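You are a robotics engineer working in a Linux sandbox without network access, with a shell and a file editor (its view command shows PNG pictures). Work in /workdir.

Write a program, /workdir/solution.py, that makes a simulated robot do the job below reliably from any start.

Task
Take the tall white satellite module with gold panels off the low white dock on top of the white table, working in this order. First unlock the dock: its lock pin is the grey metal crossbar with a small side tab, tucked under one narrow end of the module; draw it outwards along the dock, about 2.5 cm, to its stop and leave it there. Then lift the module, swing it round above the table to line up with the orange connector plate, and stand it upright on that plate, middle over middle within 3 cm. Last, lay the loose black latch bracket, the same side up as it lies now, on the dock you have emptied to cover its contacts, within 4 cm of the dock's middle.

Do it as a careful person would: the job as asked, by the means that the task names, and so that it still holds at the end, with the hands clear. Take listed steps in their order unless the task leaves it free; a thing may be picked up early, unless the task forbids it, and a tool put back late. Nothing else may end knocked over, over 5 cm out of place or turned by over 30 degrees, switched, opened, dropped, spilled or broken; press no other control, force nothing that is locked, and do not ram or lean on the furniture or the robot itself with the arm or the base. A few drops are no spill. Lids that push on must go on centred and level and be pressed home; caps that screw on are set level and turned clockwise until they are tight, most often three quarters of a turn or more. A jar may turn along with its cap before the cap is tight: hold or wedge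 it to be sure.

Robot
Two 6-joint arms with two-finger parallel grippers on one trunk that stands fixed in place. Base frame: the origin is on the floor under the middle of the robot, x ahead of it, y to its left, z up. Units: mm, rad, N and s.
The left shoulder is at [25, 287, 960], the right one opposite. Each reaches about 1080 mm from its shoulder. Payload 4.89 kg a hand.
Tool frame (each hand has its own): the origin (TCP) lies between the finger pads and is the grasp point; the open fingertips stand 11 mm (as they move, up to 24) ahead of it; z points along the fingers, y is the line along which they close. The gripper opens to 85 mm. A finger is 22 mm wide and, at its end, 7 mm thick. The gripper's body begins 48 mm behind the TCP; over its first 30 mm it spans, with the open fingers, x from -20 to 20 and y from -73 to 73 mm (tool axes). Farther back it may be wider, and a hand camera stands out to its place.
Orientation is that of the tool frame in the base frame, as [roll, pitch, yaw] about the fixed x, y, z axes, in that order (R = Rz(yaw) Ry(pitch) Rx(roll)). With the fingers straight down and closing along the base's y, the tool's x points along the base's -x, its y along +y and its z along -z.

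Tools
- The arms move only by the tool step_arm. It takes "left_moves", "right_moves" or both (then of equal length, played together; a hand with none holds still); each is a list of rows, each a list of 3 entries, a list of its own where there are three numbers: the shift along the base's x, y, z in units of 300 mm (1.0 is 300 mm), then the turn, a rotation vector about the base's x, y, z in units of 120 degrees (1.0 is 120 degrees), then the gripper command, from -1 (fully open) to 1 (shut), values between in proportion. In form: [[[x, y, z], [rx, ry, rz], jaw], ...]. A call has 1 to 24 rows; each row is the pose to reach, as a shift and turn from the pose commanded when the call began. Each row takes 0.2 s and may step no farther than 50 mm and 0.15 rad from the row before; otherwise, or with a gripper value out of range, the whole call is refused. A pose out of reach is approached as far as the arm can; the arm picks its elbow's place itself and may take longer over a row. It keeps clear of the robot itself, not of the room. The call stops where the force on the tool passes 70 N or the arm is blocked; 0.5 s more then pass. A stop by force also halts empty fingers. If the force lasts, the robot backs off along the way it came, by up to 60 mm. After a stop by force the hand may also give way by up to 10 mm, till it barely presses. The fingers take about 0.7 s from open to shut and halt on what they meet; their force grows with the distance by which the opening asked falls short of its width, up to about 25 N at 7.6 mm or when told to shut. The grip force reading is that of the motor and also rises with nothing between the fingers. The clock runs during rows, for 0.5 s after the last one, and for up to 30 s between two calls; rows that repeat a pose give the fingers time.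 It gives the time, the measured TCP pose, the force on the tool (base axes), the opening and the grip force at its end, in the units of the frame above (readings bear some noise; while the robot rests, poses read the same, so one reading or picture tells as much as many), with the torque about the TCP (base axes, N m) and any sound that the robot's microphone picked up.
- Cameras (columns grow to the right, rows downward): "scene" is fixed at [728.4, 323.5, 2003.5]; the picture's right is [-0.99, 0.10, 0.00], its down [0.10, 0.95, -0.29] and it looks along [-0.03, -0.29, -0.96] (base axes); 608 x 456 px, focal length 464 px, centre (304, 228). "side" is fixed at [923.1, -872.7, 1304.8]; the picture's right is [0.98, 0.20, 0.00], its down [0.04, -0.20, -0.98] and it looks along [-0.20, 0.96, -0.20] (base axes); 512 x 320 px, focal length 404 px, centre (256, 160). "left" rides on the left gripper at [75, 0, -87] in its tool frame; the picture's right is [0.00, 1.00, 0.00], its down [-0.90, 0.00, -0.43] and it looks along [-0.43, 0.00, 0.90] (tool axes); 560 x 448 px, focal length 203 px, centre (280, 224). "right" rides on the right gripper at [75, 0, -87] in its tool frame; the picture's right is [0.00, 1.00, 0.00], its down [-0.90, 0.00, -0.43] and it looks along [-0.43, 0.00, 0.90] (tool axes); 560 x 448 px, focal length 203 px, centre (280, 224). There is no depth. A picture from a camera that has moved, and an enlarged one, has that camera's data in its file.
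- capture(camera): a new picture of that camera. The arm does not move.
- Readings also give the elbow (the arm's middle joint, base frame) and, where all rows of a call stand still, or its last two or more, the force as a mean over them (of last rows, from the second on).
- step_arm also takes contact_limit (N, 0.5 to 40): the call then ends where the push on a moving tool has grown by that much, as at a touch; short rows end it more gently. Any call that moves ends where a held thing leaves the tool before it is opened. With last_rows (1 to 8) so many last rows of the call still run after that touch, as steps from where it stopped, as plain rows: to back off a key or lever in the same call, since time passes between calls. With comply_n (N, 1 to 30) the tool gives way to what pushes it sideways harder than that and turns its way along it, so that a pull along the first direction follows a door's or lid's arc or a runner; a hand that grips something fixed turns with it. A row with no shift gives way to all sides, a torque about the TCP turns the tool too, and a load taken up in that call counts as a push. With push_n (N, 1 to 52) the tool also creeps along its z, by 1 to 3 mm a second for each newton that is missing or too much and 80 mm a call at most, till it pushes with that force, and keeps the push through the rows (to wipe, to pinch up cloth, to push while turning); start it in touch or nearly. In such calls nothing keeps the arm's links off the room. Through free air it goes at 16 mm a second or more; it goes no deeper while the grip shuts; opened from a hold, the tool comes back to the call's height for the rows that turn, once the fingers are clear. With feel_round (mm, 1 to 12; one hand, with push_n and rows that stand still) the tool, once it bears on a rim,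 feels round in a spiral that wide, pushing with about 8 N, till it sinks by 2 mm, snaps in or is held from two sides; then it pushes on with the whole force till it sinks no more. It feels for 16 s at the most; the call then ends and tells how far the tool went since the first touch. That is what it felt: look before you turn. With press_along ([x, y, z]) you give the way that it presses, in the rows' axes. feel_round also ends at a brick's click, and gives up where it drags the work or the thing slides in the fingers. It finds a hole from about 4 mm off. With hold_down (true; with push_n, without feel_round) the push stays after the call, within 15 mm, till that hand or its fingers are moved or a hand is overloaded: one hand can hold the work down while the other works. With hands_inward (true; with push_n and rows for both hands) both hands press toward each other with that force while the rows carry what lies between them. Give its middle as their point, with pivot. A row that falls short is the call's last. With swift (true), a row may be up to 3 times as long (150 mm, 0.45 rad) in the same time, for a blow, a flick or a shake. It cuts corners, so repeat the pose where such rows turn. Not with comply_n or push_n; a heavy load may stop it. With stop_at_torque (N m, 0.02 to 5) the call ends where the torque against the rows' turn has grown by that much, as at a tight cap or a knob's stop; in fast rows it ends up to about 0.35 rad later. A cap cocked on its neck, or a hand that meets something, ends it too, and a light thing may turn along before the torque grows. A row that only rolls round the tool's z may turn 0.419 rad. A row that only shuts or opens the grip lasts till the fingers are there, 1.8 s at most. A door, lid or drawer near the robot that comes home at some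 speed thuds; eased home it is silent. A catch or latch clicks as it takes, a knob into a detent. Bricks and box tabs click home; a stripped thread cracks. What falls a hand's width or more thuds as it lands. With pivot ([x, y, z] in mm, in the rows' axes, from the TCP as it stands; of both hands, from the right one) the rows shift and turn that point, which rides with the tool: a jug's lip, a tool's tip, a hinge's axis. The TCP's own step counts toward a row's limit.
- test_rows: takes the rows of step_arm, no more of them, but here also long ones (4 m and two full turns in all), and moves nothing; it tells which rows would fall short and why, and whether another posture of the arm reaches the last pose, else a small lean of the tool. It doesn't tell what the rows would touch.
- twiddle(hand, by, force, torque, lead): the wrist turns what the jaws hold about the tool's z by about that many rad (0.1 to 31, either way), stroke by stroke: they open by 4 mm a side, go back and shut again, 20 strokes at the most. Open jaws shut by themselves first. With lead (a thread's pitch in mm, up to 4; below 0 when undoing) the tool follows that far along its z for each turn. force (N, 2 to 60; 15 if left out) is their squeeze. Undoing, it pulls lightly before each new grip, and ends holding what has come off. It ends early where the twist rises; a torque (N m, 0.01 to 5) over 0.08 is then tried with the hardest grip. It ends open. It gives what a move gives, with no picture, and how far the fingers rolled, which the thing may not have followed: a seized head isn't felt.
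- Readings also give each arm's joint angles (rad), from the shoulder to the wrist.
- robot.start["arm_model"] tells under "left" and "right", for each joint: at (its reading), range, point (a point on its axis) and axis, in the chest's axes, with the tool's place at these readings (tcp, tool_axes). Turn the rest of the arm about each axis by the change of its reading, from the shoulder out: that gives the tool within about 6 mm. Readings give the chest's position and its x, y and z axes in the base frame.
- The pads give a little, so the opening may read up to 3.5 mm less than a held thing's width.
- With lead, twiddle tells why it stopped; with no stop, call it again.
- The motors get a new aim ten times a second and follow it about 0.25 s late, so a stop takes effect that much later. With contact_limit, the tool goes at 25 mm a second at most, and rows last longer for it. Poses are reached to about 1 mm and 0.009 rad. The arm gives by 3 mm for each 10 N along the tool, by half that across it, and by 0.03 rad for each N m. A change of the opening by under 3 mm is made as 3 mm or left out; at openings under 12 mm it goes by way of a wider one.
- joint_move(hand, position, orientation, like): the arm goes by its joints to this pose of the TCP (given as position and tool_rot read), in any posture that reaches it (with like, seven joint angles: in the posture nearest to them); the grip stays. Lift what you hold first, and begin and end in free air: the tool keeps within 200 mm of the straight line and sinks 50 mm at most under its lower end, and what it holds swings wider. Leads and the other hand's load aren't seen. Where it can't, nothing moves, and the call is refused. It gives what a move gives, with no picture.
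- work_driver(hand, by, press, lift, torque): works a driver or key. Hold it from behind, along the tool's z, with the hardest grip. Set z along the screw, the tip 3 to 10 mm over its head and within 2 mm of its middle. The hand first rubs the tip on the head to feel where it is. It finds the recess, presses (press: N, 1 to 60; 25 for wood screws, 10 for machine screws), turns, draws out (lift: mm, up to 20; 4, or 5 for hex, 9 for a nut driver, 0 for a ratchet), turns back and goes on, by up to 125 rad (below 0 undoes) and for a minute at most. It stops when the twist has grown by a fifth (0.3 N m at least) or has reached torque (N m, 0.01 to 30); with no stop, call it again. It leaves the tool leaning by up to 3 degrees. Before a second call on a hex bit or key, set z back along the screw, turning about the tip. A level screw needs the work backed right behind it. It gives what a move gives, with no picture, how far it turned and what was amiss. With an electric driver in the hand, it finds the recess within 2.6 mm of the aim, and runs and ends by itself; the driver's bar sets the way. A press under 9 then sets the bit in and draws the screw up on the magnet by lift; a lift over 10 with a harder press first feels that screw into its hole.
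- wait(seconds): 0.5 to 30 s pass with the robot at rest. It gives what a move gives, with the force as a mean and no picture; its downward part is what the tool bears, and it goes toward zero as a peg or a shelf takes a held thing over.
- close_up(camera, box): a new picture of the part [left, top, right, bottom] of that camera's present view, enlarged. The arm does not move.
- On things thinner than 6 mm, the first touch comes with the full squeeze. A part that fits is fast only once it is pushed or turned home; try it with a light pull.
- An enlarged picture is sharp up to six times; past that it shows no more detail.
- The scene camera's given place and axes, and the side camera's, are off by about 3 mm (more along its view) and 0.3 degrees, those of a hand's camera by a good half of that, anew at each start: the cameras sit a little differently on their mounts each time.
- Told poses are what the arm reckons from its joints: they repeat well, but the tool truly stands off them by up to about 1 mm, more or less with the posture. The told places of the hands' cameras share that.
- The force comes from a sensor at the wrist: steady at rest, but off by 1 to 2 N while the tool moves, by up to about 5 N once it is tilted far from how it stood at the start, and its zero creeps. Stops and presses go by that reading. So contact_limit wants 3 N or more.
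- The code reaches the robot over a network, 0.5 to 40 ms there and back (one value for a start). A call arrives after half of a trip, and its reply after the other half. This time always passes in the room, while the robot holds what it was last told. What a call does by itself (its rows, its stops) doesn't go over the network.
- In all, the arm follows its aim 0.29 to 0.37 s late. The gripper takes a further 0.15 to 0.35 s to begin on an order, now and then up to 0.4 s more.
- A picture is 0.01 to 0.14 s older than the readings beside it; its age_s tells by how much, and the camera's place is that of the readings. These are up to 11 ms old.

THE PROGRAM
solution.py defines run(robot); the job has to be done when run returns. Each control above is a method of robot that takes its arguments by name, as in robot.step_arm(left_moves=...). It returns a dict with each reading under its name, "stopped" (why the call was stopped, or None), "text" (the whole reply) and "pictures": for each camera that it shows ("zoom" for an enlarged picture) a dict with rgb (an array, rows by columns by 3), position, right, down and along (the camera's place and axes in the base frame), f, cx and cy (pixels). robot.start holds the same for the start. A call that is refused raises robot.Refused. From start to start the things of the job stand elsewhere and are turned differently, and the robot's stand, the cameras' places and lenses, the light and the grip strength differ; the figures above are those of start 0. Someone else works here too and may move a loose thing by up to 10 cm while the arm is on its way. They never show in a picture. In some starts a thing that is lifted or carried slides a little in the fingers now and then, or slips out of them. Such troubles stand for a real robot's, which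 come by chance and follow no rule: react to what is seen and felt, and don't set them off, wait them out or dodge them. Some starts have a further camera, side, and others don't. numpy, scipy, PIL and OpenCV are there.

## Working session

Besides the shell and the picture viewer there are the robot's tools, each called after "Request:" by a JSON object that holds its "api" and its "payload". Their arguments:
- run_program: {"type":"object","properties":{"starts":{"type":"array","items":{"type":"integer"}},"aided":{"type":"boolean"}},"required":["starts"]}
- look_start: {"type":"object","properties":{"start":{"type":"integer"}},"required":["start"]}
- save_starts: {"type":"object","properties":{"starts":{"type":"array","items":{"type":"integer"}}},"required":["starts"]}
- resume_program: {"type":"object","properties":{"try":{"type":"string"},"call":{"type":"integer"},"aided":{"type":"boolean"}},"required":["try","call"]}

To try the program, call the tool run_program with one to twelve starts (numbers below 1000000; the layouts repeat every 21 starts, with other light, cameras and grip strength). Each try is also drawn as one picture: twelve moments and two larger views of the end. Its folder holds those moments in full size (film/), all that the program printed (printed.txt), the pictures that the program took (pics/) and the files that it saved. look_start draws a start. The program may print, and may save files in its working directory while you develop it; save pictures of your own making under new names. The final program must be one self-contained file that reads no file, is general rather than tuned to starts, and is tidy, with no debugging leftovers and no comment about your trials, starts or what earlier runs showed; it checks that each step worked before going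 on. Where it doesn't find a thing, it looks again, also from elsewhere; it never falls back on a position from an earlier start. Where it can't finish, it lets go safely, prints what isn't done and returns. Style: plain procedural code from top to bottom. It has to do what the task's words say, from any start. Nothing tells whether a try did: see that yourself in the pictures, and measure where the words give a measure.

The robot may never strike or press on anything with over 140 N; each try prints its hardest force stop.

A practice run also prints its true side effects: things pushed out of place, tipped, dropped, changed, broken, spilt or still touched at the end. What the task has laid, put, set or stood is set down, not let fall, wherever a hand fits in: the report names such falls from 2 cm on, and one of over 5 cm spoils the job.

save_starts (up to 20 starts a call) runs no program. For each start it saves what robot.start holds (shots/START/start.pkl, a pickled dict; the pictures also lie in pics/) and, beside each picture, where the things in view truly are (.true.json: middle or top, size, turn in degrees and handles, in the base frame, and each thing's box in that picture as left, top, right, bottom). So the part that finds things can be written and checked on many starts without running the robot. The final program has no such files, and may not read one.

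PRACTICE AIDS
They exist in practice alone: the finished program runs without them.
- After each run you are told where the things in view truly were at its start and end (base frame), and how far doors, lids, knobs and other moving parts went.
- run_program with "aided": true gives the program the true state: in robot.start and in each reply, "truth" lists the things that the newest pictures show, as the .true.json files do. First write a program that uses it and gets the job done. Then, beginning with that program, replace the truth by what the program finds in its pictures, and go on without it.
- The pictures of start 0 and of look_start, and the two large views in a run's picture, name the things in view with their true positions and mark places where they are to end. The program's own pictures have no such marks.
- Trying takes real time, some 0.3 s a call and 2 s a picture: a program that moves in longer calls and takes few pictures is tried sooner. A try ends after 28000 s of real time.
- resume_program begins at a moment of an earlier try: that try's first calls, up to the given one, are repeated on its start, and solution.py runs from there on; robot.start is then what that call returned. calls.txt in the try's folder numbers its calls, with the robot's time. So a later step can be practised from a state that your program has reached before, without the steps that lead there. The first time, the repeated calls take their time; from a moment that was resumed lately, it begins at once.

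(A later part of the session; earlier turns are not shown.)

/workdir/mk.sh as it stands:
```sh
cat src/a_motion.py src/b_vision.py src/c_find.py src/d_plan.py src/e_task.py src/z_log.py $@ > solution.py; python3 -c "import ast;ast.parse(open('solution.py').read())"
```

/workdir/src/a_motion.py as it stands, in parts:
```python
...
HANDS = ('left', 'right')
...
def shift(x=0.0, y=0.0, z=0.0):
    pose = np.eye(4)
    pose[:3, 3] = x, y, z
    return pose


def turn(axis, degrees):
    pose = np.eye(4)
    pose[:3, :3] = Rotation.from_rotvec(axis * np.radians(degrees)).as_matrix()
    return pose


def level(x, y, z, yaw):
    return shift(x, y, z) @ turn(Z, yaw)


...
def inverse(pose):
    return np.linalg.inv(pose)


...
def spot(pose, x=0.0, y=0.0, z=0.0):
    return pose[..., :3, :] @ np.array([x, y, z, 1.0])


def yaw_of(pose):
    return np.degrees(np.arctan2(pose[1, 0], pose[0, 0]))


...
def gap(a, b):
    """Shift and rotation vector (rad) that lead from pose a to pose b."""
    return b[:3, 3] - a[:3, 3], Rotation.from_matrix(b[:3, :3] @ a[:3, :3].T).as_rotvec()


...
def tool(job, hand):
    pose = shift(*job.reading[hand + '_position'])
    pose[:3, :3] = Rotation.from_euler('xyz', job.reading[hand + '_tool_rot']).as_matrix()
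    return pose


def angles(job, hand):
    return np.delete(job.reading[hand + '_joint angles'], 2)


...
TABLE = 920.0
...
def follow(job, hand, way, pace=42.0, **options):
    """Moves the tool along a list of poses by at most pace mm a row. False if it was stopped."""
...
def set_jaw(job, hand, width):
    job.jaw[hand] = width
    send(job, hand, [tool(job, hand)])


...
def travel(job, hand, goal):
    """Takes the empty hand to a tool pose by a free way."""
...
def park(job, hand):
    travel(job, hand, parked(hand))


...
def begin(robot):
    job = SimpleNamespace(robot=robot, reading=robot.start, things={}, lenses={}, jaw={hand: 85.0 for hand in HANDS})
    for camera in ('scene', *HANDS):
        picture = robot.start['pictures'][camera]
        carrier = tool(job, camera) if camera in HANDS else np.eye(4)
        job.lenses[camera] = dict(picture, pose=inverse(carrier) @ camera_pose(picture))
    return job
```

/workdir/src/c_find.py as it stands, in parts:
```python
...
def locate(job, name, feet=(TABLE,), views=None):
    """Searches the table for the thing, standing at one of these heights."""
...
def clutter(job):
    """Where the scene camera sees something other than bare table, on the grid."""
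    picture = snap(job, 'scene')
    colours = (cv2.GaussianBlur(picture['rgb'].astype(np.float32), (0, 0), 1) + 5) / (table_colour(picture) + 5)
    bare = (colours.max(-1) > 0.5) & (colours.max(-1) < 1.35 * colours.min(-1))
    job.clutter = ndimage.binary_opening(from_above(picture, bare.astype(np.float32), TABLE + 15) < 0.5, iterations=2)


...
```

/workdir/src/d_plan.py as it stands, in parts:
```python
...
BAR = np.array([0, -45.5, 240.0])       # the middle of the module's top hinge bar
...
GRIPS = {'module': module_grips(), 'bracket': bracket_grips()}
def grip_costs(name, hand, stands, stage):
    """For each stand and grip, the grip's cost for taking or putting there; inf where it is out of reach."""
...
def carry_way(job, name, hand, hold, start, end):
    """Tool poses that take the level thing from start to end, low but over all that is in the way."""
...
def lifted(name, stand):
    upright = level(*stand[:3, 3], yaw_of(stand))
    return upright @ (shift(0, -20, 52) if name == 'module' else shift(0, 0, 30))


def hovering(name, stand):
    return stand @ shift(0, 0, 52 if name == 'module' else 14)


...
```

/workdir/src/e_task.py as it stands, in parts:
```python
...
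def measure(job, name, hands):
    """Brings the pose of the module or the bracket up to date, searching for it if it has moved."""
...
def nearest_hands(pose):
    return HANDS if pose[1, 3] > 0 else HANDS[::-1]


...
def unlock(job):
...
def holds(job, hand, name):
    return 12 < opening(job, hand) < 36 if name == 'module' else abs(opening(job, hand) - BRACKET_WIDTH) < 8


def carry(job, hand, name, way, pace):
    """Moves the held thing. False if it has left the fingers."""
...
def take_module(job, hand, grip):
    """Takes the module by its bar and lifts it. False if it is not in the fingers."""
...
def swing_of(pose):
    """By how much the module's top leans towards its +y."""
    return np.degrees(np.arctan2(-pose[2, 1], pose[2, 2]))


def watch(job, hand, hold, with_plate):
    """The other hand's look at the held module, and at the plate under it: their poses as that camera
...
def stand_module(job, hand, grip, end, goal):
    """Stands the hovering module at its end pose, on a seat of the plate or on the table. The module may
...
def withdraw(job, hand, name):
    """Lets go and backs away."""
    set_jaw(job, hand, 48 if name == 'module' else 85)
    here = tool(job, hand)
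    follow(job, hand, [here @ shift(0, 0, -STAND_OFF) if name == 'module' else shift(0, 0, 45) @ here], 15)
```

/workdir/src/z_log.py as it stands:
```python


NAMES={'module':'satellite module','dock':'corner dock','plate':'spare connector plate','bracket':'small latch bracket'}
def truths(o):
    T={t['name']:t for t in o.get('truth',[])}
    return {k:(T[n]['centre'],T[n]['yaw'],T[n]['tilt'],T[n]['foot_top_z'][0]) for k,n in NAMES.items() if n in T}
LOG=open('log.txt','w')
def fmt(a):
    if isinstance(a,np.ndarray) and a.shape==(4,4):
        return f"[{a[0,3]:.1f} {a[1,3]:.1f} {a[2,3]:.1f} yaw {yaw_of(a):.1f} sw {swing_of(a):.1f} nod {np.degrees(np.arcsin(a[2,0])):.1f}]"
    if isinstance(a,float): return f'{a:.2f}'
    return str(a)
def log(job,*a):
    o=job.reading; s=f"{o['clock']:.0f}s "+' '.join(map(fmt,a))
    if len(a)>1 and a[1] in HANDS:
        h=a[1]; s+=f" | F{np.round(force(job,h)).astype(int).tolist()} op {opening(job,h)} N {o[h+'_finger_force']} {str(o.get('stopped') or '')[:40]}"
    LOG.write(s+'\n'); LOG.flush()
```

```bash
cd /workdir; sed -i 's/if len(a)>1 and a\[1\] in HANDS:/if len(a)>1 and isinstance(a[1],str) and a[1] in HANDS:/' src/z_log.py; sh mk.sh src/x_grip.py; wc -l src/*.py
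```

```text
  345 src/a_motion.py
  190 src/b_vision.py
   58 src/c_find.py
  173 src/d_plan.py
  182 src/e_task.py
   31 src/x_grip.py
   24 src/x_views.py
   17 src/z_log.py
 1020 total
```

Request:
{"api": "run_program", "payload": {"starts": [5], "aided": true}}

```text
start 5: the program crashed; ended at 106 s after 88 calls; force stops 0; side effects: module tipped; module was dropped, not set down; satellite module was let fall 12 cm into its place; picture: runs/023_start5/film.png
truly, at the start (base frame, mm): corner dock lock pin middle [832.0, 383.0, 985.0], slid to 26.0 (shut 0.0, open 26.0); satellite module middle [815.0, 447.0, 1100.0], turned -62.0 degrees; spare connector plate middle [474.0, 581.0, 942.0], turned -52.0 degrees; small latch bracket middle [717.0, 267.0, 930.0], turned 67.0 degrees; corner dock middle [815.0, 447.0, 956.0], turned -62.0 degrees
truly, at the end (base frame, mm): corner dock lock pin middle [844.0, 360.0, 985.0], slid to -0.0 (shut 0.0, open 26.0); satellite module middle [727.0, 680.0, 982.0], turned -49.0 degrees; spare connector plate middle [442.0, 582.0, 942.0], turned -69.0 degrees; small latch bracket middle [717.0, 267.0, 930.0], turned 67.0 degrees; corner dock middle [815.0, 447.0, 956.0], turned -62.0 degrees
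truly, parts that move: corner dock lock pin slides from 0 (shut) to 26 (open) mm: 26 at the start, -0 to 26 on the way, -0 at the end; corner dock contact block slides from 0 (shut) to 3 (open) mm: -0 at the start, -0 to -0 on the way, -0 at the end
Traceback (most recent call last):
  File "solution.py", line 995, in run
    measure(job,'module',('right','left'))
    ~~~~~~~^^^^^^^^^^^^^^^^^^^^^^^^^^^^^^^
  File "solution.py", line 799, in measure
    locate(job, name, job.heights[name])
    ~~~~~~^^^^^^^^^^^^^^^^^^^^^^^^^^^^^^
  File "solution.py", line 579, in locate
    raise Trouble(f'the {name} was not found')
<run_path>.Trouble: the module was not found
```

```bash
cd /workdir; cat $(ls -d runs/* | tail -1)/log.txt
```

```text
6s found [815.6 442.4 975.0 yaw -62.5 sw -0.0 nod 0.0] [475.1 574.7 920.0 yaw -52.5 sw -0.0 nod 0.0] [717.6 261.9 920.0 yaw 66.6 sw -0.0 nod 0.0]
11s inspect module left [814.1 447.7 977.6 yaw -62.4 sw 0.1 nod 0.1] 0.98
18s tab left | F[2, 2, 3] op 8.1 N 21.3 
20s pull1 left | F[0, 4, 2] op 8.1 N 20.2 
23s pull2 left 26.45 | F[1, 3, 2] op 8.1 N 21.3 stopped in row 11 (left hand): the force
26s skip (0, 0)
26s === TEST (0, 40) [365.0 788.3 920.0 yaw -62.4 sw -0.0 nod 0.0]
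35s at bar left [ 0.1 -0.3 -0.3] | F[2, -1, 0] op 47.6 N 0.1 
36s bar shut left | F[1, -1, 2] op 17.9 N 21.3 
39s lifted left | F[2, -1, -13] op 19.6 N 20.6 
43s carried left | F[2, -2, 1] op 0.0 N 17.0 stopped in row 16 (left hand): the held 
54s inspect module right [831.6 442.5 972.8 yaw -63.7 sw -1.6 nod 1.7] 0.31
```

View /workdir/runs/023_start5/film.png

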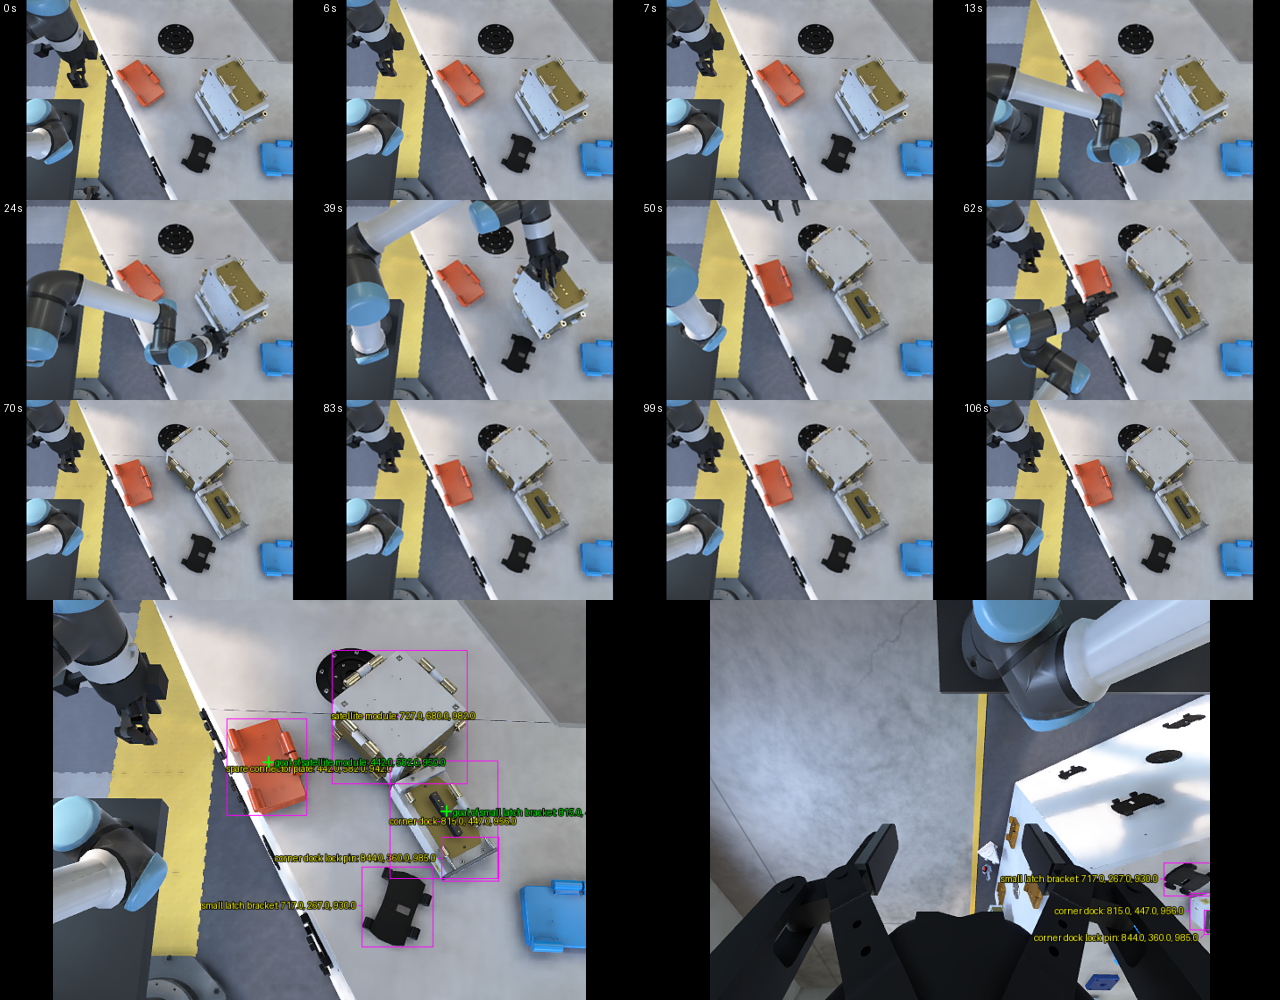

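```bash
cd /workdir; sed -n 15,40p runs/023_start5/calls.txt; ls runs/023_start5 runs/023_start5/film
```

```text
15 18.1 s step_arm
16 20.1 s step_arm
17 22.9 s step_arm
18 24.4 s step_arm
19 26.1 s step_arm
20 31.6 s step_arm
21 33.0 s step_arm
22 34.7 s step_arm
23 36.2 s step_arm
24 39.1 s step_arm
25 42.7 s step_arm
26 44.2 s step_arm
27 46.1 s step_arm
28 50.3 s step_arm
29 54.4 s step_arm
30 54.4 s close_up
31 54.5 s capture
32 54.9 s close_up
33 55.0 s close_up
34 55.1 s close_up
35 55.6 s close_up
36 55.7 s close_up
37 55.8 s close_up
38 56.3 s close_up
39 56.4 s close_up
40 56.5 s close_up
runs/023_start5:
calls.txt
film
film.png
log.txt
pics
printed.txt
solution.py

runs/023_start5/film:
00_0s.png
01_6s.png
02_7s.png
03_13s.png
04_24s.png
05_39s.png
06_50s.png
07_62s.png
08_70s.png
09_83s.png
10_99s.png
11_106s.png
```

```bash
cd /workdir; cat > src/x_grip.py <<'EOF'

TESTS=[(30,0),(30,0),(15,0),(45,0),(30,40),(20,-30),(40,-40),(5,0),(10,40)]
def run(robot):
    job=begin(robot); job.heights={'module':(975,TABLE,TABLE+27,TABLE+44),'bracket':(TABLE,993)}
    for h in HANDS: park(job,h)
    locate(job,'module',(975,)); locate(job,'plate'); locate(job,'bracket'); clutter(job)
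    M=measure(job,'module',nearest_hands(job.things['module']))
    job.things['dock']=level(*M[:2,3],TABLE,yaw_of(M))
    unlock(job)
    hand='left'
    end=job.things['dock']@level(-245,-75,0,0)
    for n,lab in enumerate(TESTS):
        ks=[k for k,g in enumerate(GRIPS['module']) if g.label==lab and np.isfinite(grip_costs('module',hand,[job.things['module']],'take')[0,k])]
        if not ks: log(job,'skip',lab); continue
        g=GRIPS['module'][ks[0]]; log(job,'=== TEST',lab)
        start=job.things['module']
        def inhand(tag):
            m,_=watch(job,hand,g.pose,False)
            if m is not None:
                up=tool(job,hand)@inverse(g.pose)
                log(job,'   '+tag,hand,(spot(inverse(up)@m,*BAR)-BAR).round(1),'sw',round(swing_of(m),1),'nod',round(np.degrees(np.arcsin(m[2,0])),1))
        if n==0:
            park(job,'right')
            ok=take_module(job,hand,g) and carry(job,hand,'module',carry_way(job,'module',hand,g.pose,lifted('module',start),hovering('module',end)),10); log(job,'carried',hand)
        else:
            back,pose,*_=start@np.array(g.take); job.jaw[hand]=48; travel(job,hand,back)
            follow(job, hand, [pose @ shift(0, 0, -15)], 20); follow(job, hand, [pose], 4, contact_limit=5); set_jaw(job,hand,0); inhand('shut')
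            ok=carry(job,hand,'module',[shift(0,0,36)@pose],5)
            if ok: inhand('lifted')
            if ok: job.reading=robot.wait(seconds=10); inhand('waited')
            here=tool(job,hand)
            for pace in (10,20):
                for d in (start[:3,0]*40+start[:3,1]*0,start[:3,1]*50):
                    ok=ok and carry(job,hand,'module',[shift(*d)@here],pace) and carry(job,hand,'module',[here],pace)
                if ok: inhand(f'shaken{pace}')
        if ok: ok=stand_module(job,hand,g,end,None)
        if not ok and holds(job,hand,'module'): log(job,'give up'); return
        if not ok: log(job,'LOST',hand)
        withdraw(job,hand,'module')
        measure(job,'module',('right','left'))
EOF
sh mk.sh src/x_grip.py
```

```text
(no output)
```

Request:
{"api": "run_program", "payload": {"starts": [5], "aided": true}}

```text
start 5: the program crashed; ended at 114 s after 70 calls; force stops 0; side effects: module is still touched; picture: runs/024_start5/film.png
truly, at the start (base frame, mm): corner dock lock pin middle [832.0, 383.0, 985.0], slid to 26.0 (shut 0.0, open 26.0); satellite module middle [815.0, 447.0, 1100.0], turned -62.0 degrees; spare connector plate middle [474.0, 581.0, 942.0], turned -52.0 degrees; small latch bracket middle [717.0, 267.0, 930.0], turned 67.0 degrees; corner dock middle [815.0, 447.0, 956.0], turned -62.0 degrees
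truly, at the end (base frame, mm): corner dock lock pin middle [844.0, 360.0, 985.0], slid to 0.0 (shut 0.0, open 26.0); satellite module middle [628.0, 625.0, 1068.0], turned -62.0 degrees; spare connector plate middle [446.0, 568.0, 942.0], turned -62.0 degrees; small latch bracket middle [717.0, 267.0, 930.0], turned 67.0 degrees; corner dock middle [815.0, 447.0, 956.0], turned -62.0 degrees; corner dock contact block middle [815.0, 447.0, 984.0], slid to -0.0 (shut 0.0, open 3.0)
truly, parts that move: corner dock lock pin slides from 0 (shut) to 26 (open) mm: 26 at the start, -0 to 26 on the way, 0 at the end; corner dock contact block slides from 0 (shut) to 3 (open) mm: -0 at the start, -0 to -0 on the way, -0 at the end
Traceback (most recent call last):
  File "solution.py", line 1001, in run
    if ok: ok=stand_module(job,hand,g,end,None)
              ~~~~~~~~~~~~^^^^^^^^^^^^^^^^^^^^^
  File "solution.py", line 923, in stand_module
    if not carry(job, hand, 'module', [aim @ inverse(module) @ tool(job, hand)], 10):
           ~~~~~^^^^^^^^^^^^^^^^^^^^^^^^^^^^^^^^^^^^^^^^^^^^^^^^^^^^^^^^^^^^^^^^^^^^
  File "solution.py", line 865, in carry
    raise Trouble(f'the arm was stopped while carrying the {name}')
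<run_path>.Trouble: the arm was stopped while carrying the module
```

```bash
cd /workdir; grep -v "watch" $(ls -d runs/* | tail -1)/log.txt | cut -c1-140
```

```text
11s inspect module left [814.1 447.7 977.3 yaw -62.4 sw 0.2 nod 0.1] 1.00
18s tab left | F[3, 0, 3] op 8.1 N 21.1 
20s pull1 left | F[1, 4, 3] op 8.1 N 21.0 
23s pull2 left 26.70 | F[1, 3, 2] op 8.1 N 20.7 stopped in row 12 (left hand): the force
26s === TEST (30, 0)
32s at bar left [ 0.4  0.4 -0.5] | F[1, 2, 3] op 47.6 N 0.0 
34s bar shut left | F[1, 1, 2] op 25.2 N 20.6 
45s carried left | F[1, 1, -11] op 26.9 N 21.2 
53s miss left [  2.6  83.4 -14.8] 19.20 | F[1, 2, -12] op 26.9 N 21.2 
57s miss left [-0.3  2.9  1.2] 20.80 | F[1, 1, -12] op 26.9 N 20.8 
58s miss left [-0.3  0.3  0.5] 20.90 | F[1, 1, -11] op 26.9 N 21.0 
60s touch left -12.40 | F[1, 2, -9] op 26.9 N 21.0 stopped in row 10 (left hand): the force
65s rolled left | F[-2, 0, 4] op 26.0 N 20.9 
72s inspect module right [627.9 628.1 907.3 yaw -62.1 sw 1.1 nod 0.3] 0.40
74s inspect module right [618.5 620.7 918.8 yaw -62.2 sw 0.1 nod 0.3] 1.00
74s === TEST (30, 0)
80s    shut left [-1.3  2.5 -0.6] sw 0.40 nod 0.20 | F[-1, 1, 2] op 25.2 N 20.9 
83s    lifted left [-1.6  3.6 -4.5] sw 18.60 nod 0.10 | F[1, 2, -12] op 26.9 N 20.7 
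94s    waited left [-1.5  4.  -4.6] sw 18.70 nod 0.20 | F[1, 2, -12] op 26.9 N 20.6 
103s    shaken10 left [-1.3  3.2 -4.7] sw 18.50 nod 0.30 | F[1, 1, -12] op 26.9 N 20.4 
109s    shaken20 left [-1.6  3.6 -4.5] sw 18.90 nod 0.00 | F[1, 2, -11] op 26.9 N 20.7 
110s miss left [ 2.  92.2 -2.2] 17.20 | F[1, 2, -12] op 26.9 N 20.8 
```

```bash
cd /workdir; cat > solution.py <<'EOF'
def run(robot):
    r=[[[0,0,0],[0,0,0],1]]
    o=robot.step_arm(left_moves=r,right_moves=r)
    print('N',o['left_finger_force'],o['right_finger_force'],list(robot.start['pictures']))
EOF
cat >> src/z_log.py <<'EOF'
_send=send
def send(job,hand,poses,**o):
    ok=_send(job,hand,poses,**o)
    odd=[l for l in job.reading['text'].split('\n') if not l.startswith(('clock','left','right','chest'))]
    e=np.linalg.norm(gap(tool(job,hand),poses[-1])[0])
    if (odd and not o.get('contact_limit')) or (ok and e>6): log(job,'   !!',hand,round(e,1),' '.join(odd)[:200],angles(job,hand).round(2))
    return ok
EOF
```

```text
(no output)
```

Request:
{"api": "run_program", "payload": {"starts": [1,22,43,64,85,106], "aided": true}}

```text
start 1: the program ran to its end; ended at 2 s after 1 calls; force stops 0; side effects: none; picture: runs/025_start1/film.png
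truly, at the start (base frame, mm): corner dock lock pin middle [859.0, 36.0, 985.0], slid to 26.0 (shut 0.0, open 26.0); satellite module middle [892.0, 94.0, 1100.0], turned -107.0 degrees; spare connector plate middle [812.0, 670.0, 942.0], turned -78.0 degrees; small latch bracket middle [699.0, 144.0, 930.0], turned -107.0 degrees; corner dock middle [892.0, 94.0, 956.0], turned -107.0 degrees
truly, at the end (base frame, mm): corner dock lock pin middle [859.0, 36.0, 985.0], slid to 26.0 (shut 0.0, open 26.0); satellite module middle [892.0, 94.0, 1100.0], turned -107.0 degrees; spare connector plate middle [812.0, 670.0, 942.0], turned -78.0 degrees; small latch bracket middle [699.0, 144.0, 930.0], turned -107.0 degrees; corner dock middle [892.0, 94.0, 956.0], turned -107.0 degrees
truly, parts that move: corner dock lock pin slides from 0 (shut) to 26 (open) mm: 26 at the start, 26 to 26 on the way, 26 at the end
N 20.6 20.1 ['scene', 'right', 'left', 'side']

start 22: the program ran to its end; ended at 2 s after 1 calls; force stops 0; side effects: none; picture: runs/025_start22/film.png
truly, at the start (base frame, mm): corner dock lock pin middle [859.0, 36.0, 985.0], slid to 26.0 (shut 0.0, open 26.0); satellite module middle [892.0, 94.0, 1100.0], turned -107.0 degrees; spare connector plate middle [812.0, 670.0, 942.0], turned -78.0 degrees; small latch bracket middle [699.0, 144.0, 930.0], turned -107.0 degrees; corner dock middle [892.0, 94.0, 956.0], turned -107.0 degrees
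truly, at the end (base frame, mm): corner dock lock pin middle [859.0, 36.0, 985.0], slid to 26.0 (shut 0.0, open 26.0); satellite module middle [892.0, 94.0, 1100.0], turned -107.0 degrees; spare connector plate middle [812.0, 670.0, 942.0], turned -78.0 degrees; small latch bracket middle [699.0, 144.0, 930.0], turned -107.0 degrees; corner dock middle [892.0, 94.0, 956.0], turned -107.0 degrees
truly, parts that move: corner dock lock pin slides from 0 (shut) to 26 (open) mm: 26 at the start, 26 to 26 on the way, 26 at the end
N 28.5 28.9 ['scene', 'right', 'left', 'side']

start 43: the program ran to its end; ended at 2 s after 1 calls; force stops 0; side effects: none; picture: runs/025_start43/film.png
truly, at the start (base frame, mm): corner dock lock pin middle [859.0, 36.0, 985.0], slid to 26.0 (shut 0.0, open 26.0); satellite module middle [892.0, 94.0, 1100.0], turned -107.0 degrees; spare connector plate middle [812.0, 670.0, 942.0], turned -78.0 degrees; small latch bracket middle [699.0, 144.0, 930.0], turned -107.0 degrees; corner dock middle [892.0, 94.0, 956.0], turned -107.0 degrees
truly, at the end (base frame, mm): corner dock lock pin middle [859.0, 36.0, 985.0], slid to 26.0 (shut 0.0, open 26.0); satellite module middle [892.0, 94.0, 1100.0], turned -107.0 degrees; spare connector plate middle [812.0, 670.0, 942.0], turned -78.0 degrees; small latch bracket middle [699.0, 144.0, 930.0], turned -107.0 degrees; corner dock middle [892.0, 94.0, 956.0], turned -107.0 degrees
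truly, parts that move: corner dock lock pin slides from 0 (shut) to 26 (open) mm: 26 at the start, 26 to 26 on the way, 26 at the end
N 17.7 24.0 ['scene', 'right', 'left', 'side']

start 64: the program ran to its end; ended at 2 s after 1 calls; force stops 0; side effects: none; picture: runs/025_start64/film.png
truly, at the start (base frame, mm): corner dock lock pin middle [859.0, 36.0, 985.0], slid to 26.0 (shut 0.0, open 26.0); satellite module middle [892.0, 94.0, 1100.0], turned -107.0 degrees; spare connector plate middle [812.0, 670.0, 942.0], turned -78.0 degrees; small latch bracket middle [699.0, 144.0, 930.0], turned -107.0 degrees; corner dock middle [892.0, 94.0, 956.0], turned -107.0 degrees
truly, at the end (base frame, mm): corner dock lock pin middle [859.0, 36.0, 985.0], slid to 26.0 (shut 0.0, open 26.0); satellite module middle [892.0, 94.0, 1100.0], turned -107.0 degrees; spare connector plate middle [812.0, 670.0, 942.0], turned -78.0 degrees; small latch bracket middle [699.0, 144.0, 930.0], turned -107.0 degrees; corner dock middle [892.0, 94.0, 956.0], turned -107.0 degrees
truly, parts that move: corner dock lock pin slides from 0 (shut) to 26 (open) mm: 26 at the start, 26 to 26 on the way, 26 at the end
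N 25.2 27.2 ['scene', 'right', 'left', 'side']

start 85: the program ran to its end; ended at 2 s after 1 calls; force stops 0; side effects: none; picture: runs/025_start85/film.png
truly, at the start (base frame, mm): corner dock lock pin middle [859.0, 37.0, 985.0], slid to 26.0 (shut 0.0, open 26.0); satellite module middle [892.0, 94.0, 1100.0], turned -107.0 degrees; spare connector plate middle [812.0, 670.0, 942.0], turned -78.0 degrees; small latch bracket middle [699.0, 144.0, 930.0], turned -107.0 degrees; corner dock middle [892.0, 94.0, 956.0], turned -107.0 degrees
truly, at the end (base frame, mm): corner dock lock pin middle [859.0, 37.0, 985.0], slid to 26.0 (shut 0.0, open 26.0); satellite module middle [892.0, 94.0, 1100.0], turned -107.0 degrees; spare connector plate middle [812.0, 670.0, 942.0], turned -78.0 degrees; small latch bracket middle [699.0, 144.0, 930.0], turned -107.0 degrees; corner dock middle [892.0, 94.0, 956.0], turned -107.0 degrees
truly, parts that move: corner dock lock pin slides from 0 (shut) to 26 (open) mm: 26 at the start, 26 to 26 on the way, 26 at the end
N 30.7 29.7 ['scene', 'right', 'left', 'side']

start 106: the program ran to its end; ended at 2 s after 1 calls; force stops 0; side effects: none; picture: runs/025_start106/film.png
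truly, at the start (base frame, mm): corner dock lock pin middle [859.0, 37.0, 985.0], slid to 26.0 (shut 0.0, open 26.0); satellite module middle [892.0, 94.0, 1100.0], turned -107.0 degrees; spare connector plate middle [812.0, 670.0, 942.0], turned -78.0 degrees; small latch bracket middle [699.0, 144.0, 930.0], turned -107.0 degrees; corner dock middle [892.0, 94.0, 956.0], turned -107.0 degrees
truly, at the end (base frame, mm): corner dock lock pin middle [859.0, 37.0, 985.0], slid to 26.0 (shut 0.0, open 26.0); satellite module middle [892.0, 94.0, 1100.0], turned -107.0 degrees; spare connector plate middle [812.0, 670.0, 942.0], turned -78.0 degrees; small latch bracket middle [699.0, 144.0, 930.0], turned -107.0 degrees; corner dock middle [892.0, 94.0, 956.0], turned -107.0 degrees
truly, parts that move: corner dock lock pin slides from 0 (shut) to 26 (open) mm: 26 at the start, 26 to 26 on the way, 26 at the end
N 31.0 29.3 ['scene', 'right', 'left', 'side']
```

```bash
cd /workdir; python3 - <<'EOF'
s=open('src/x_grip.py').read()
s=s.replace("TESTS=[(30,0),(30,0),(15,0),(45,0),(30,40),(20,-30),(40,-40),(5,0),(10,40)]","TESTS=[(35,0),(15,0),(45,0),(40,-40),(30,30),(20,-30),(25,-50),(5,0),(10,-40)]")
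s=s.replace("level(-245,-75,0,0)","level(-235,-235,0,0)")
s=s.replace("            if ok: job.reading=robot.wait(seconds=10); inhand('waited')\n","")
s=s.replace("    unlock(job)\n","    unlock(job)\n")
open('src/x_grip.py','w').write(s)
EOF
sh mk.sh src/x_grip.py
```

```text
(no output)
```

Request:
{"api": "run_program", "payload": {"starts": [43], "aided": true}}

```text
start 43: the program ran to its end; ended at 142 s after 89 calls; force stops 0; side effects: module is still touched; picture: runs/026_start43/film.png
truly, at the start (base frame, mm): corner dock lock pin middle [859.0, 36.0, 985.0], slid to 26.0 (shut 0.0, open 26.0); satellite module middle [892.0, 94.0, 1100.0], turned -107.0 degrees; spare connector plate middle [812.0, 670.0, 942.0], turned -78.0 degrees; small latch bracket middle [699.0, 144.0, 930.0], turned -107.0 degrees; corner dock middle [892.0, 94.0, 956.0], turned -107.0 degrees
truly, at the end (base frame, mm): corner dock lock pin middle [852.0, 12.0, 985.0], slid to -0.0 (shut 0.0, open 26.0); satellite module middle [810.0, 365.0, 1069.0], turned -107.0 degrees; spare connector plate middle [812.0, 670.0, 942.0], turned -78.0 degrees; small latch bracket middle [699.0, 144.0, 930.0], turned -107.0 degrees; corner dock middle [892.0, 94.0, 956.0], turned -107.0 degrees; corner dock contact block middle [892.0, 94.0, 984.0], slid to -0.0 (shut 0.0, open 3.0)
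truly, parts that move: corner dock lock pin slides from 0 (shut) to 26 (open) mm: 26 at the start, -0 to 26 on the way, -0 at the end; corner dock contact block slides from 0 (shut) to 3 (open) mm: -0 at the start, -0 to -0 on the way, -0 at the end
```

```bash
cd /workdir; grep -v -E "watch|inspect" $(ls -d runs/* | tail -1)/log.txt | cut -c1-200 | sed 's/stopped in row/st/'
```

```text
19s tab left | F[2, 0, 0] op 8.0 N 31.7 
21s pull1 left | F[4, 1, 0] op 8.0 N 31.9 
24s pull2 left 25.33 | F[2, 1, 0] op 8.0 N 31.6 st 10 (left hand): the force
27s === TEST (35, 0)
33s at bar left [ 0.2  0.2 -0.8] | F[2, 0, 0] op 48.8 N 0.0 
36s bar shut left | F[-1, 1, 0] op 26.0 N 31.8 
48s carried left | F[2, 0, -13] op 26.4 N 31.8 
57s miss left [  5.3  26.7 -25.8] 7.50 | F[2, 0, -14] op 26.4 N 32.1 
59s miss left [-1.7  0.1  0.3] 7.70 | F[2, 0, -13] op 26.4 N 31.4 
60s miss left [ 0.5 -0.  -0.1] 7.50 | F[2, 0, -13] op 26.4 N 32.0 
63s touch left -13.40 | F[2, 0, -13] op 26.4 N 31.5 st 11 (left hand): the force
65s rolled left | F[0, 1, 2] op 26.0 N 32.0 
72s === TEST (15, 0)
78s    shut left [ 0.1  3.9 -0.2] sw -0.10 nod 0.00 | F[-1, 1, 0] op 22.4 N 31.2 
82s    lifted left [-0.2  4.5 -0.1] sw -0.50 nod 0.10 | F[1, 0, -14] op 22.0 N 31.7 
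88s    !! left 14.60  [-0.21  0.22  1.23  1.69  1.44  1.07] | F[0, 0, -14] op 22.0 N 32.0 
89s    shaken10 left [ 0.7  3.5 -0.1] sw -0.70 nod -0.00 | F[1, 0, -14] op 22.0 N 31.6 
94s    !! left 13.60  [-0.21  0.23  1.23  1.69  1.44  1.07] | F[1, 0, -14] op 22.0 N 31.7 
95s    shaken20 left [-0.5  5.  -0.6] sw -0.30 nod 0.20 | F[1, 0, -14] op 22.0 N 31.8 
97s miss left [ -0.8   0.7 -24.3] -0.50 | F[1, 0, -14] op 22.0 N 31.7 
99s miss left [-0.6  0.6 -0.9] -0.70 | F[1, 0, -13] op 22.0 N 31.9 
102s touch left -12.30 | F[1, -1, -10] op 22.4 N 31.7 st 10 (left hand): the force
103s rolled left | F[1, 0, -14] op 22.4 N 32.0 
109s === TEST (45, 0)
116s    shut left [-0.4  5.6  0.8] sw 0.20 nod 0.00 | F[-1, 0, 0] op 29.2 N 32.0 
119s    lifted left [-0.8  6.  -1.5] sw -3.40 nod -0.50 | F[2, 0, -13] op 27.2 N 31.5 
138s miss left [  6.1 135.    2.4] 34.30 | F[2, 0, -13] op 20.8 N 31.8 
142s give up
```

```bash
cd /workdir; awk '$2>80 && $2<91' runs/026_start43/calls.txt | tr '\n' ';'; cat > src/x_r.py <<'EOF'
def run(robot):
    job=SimpleNamespace(robot=robot,reading=robot.start,jaw={'left':0,'right':85},things={})
    hand='left'; here=tool(job,hand); u,v=turn(Z,-107)[:3,0],turn(Z,-107)[:3,1]
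    print(tool(job,'right')[:3,3],angles(job,'right'))
    for d in (u*40,0*u,v*50,0*u,v*50,v*50,0*u,0*u):
        follow(job,hand,[shift(*d)@here],10)
        print(d.round(),(tool(job,hand)[:3,3]-here[:3,3]).round(1),angles(job,hand),job.reading['clock'],job.reading['stopped'])
    print(job.reading['text'])
EOF
sh mk.sh src/x_r.py
```

```text
46 81.8 s step_arm;47 81.8 s close_up;48 84.0 s step_arm;49 85.9 s step_arm;50 87.8 s step_arm;51 89.4 s step_arm;52 89.5 s close_up;
```

Request:
{"api": "resume_program", "payload": {"try": "026_start43", "call": 47, "aided": true}}

```text
start 43: the program ran to its end; ended at 94 s after 8 calls; force stops 0; side effects: module is still touched; picture: runs/027_start43/film.png
truly, at the start (base frame, mm): corner dock lock pin middle [859.0, 36.0, 985.0], slid to 26.0 (shut 0.0, open 26.0); satellite module middle [892.0, 94.0, 1100.0], turned -107.0 degrees; spare connector plate middle [812.0, 670.0, 942.0], turned -78.0 degrees; small latch bracket middle [699.0, 144.0, 930.0], turned -107.0 degrees; corner dock middle [892.0, 94.0, 956.0], turned -107.0 degrees
truly, at the end (base frame, mm): corner dock lock pin middle [852.0, 12.0, 985.0], slid to -0.0 (shut 0.0, open 26.0); satellite module middle [732.0, 383.0, 1082.0], turned -107.0 degrees; spare connector plate middle [812.0, 670.0, 942.0], turned -78.0 degrees; small latch bracket middle [699.0, 144.0, 930.0], turned -107.0 degrees; corner dock middle [892.0, 94.0, 956.0], turned -107.0 degrees; corner dock contact block middle [892.0, 94.0, 984.0], slid to -0.0 (shut 0.0, open 3.0)
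truly, parts that move: corner dock lock pin slides from 0 (shut) to 26 (open) mm: 26 at the start, -0 to 26 on the way, -0 at the end; corner dock contact block slides from 0 (shut) to 3 (open) mm: -0 at the start, -0 to -0 on the way, -0 at the end
[ 496.4  286.5 1229. ] [1.014 0.55  1.26  2.923 2.14  0.258]
[-12. -38.   0.] [-12.1 -38.3   1. ] [-0.18   0.113  1.358  1.71   1.449  1.101] 83.8 None
[-0. -0.  0.] [ 0.6  0.1 -0.1] [-0.243  0.141  1.326  1.698  1.433  1.038] 85.6 None
[ 48. -15.   0.] [ 33.7 -10.7  -0.5] [-0.213  0.223  1.232  1.693  1.44   1.07 ] 87.3 None
[-0. -0.  0.] [-0.9 -0.4 -0.3] [-0.243  0.138  1.332  1.702  1.435  1.038] 89.0 None
[ 48. -15.   0.] [32.8 -9.6  0.3] [-0.213  0.223  1.23   1.688  1.442  1.068] 90.7 None
[ 48. -15.   0.] [32.7 -9.4  0.3] [-0.213  0.223  1.23   1.688  1.442  1.068] 91.6 None
[-0. -0.  0.] [0.1 0.1 0.1] [-0.243  0.141  1.328  1.7    1.435  1.038] 93.3 None
[-0. -0.  0.] [ 0.4 -0.7 -0.4] [-0.244  0.145  1.323  1.691  1.431  1.038] 94.2 None
clock: 94.2
left_position: [684.9, 402.5, 1209.2]
left_tool_rot: [-2.878, -0.005, -1.874]
left_contact_force: [1.0, -0.4, -13.6]
left_torque: [0.3, 0.78, -0.02]
left_opening: 22.0
left_finger_force: 31.7
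left_joint angles: [-0.244, 0.145, 0.0, 1.323, 1.691, 1.431, 1.038]
left_elbow: [121.1, 428.0, 1380.9]
right_position: [496.4, 286.5, 1229.0]
right_tool_rot: [-3.14, 1.189, -2.744]
right_contact_force: [1.2, 2.6, 0.6]
right_torque: [-0.29, 0.21, -0.27]
right_opening: 85.2
right_finger_force: 0.1
right_joint angles: [1.014, 0.55, 0.0, 1.26, 2.923, 2.14, 0.258]
right_elbow: [171.1, -227.8, 1321.9]
left joints allow a turn about the tool's z of: [4.014, -1.92]
chest position: [0.2, 0.2, 959.9]
chest axes: [[1.0, 0.0, -0.0003], [0.0, 1.0, -0.0001], [0.0003, 0.0001, 1.0]]
```

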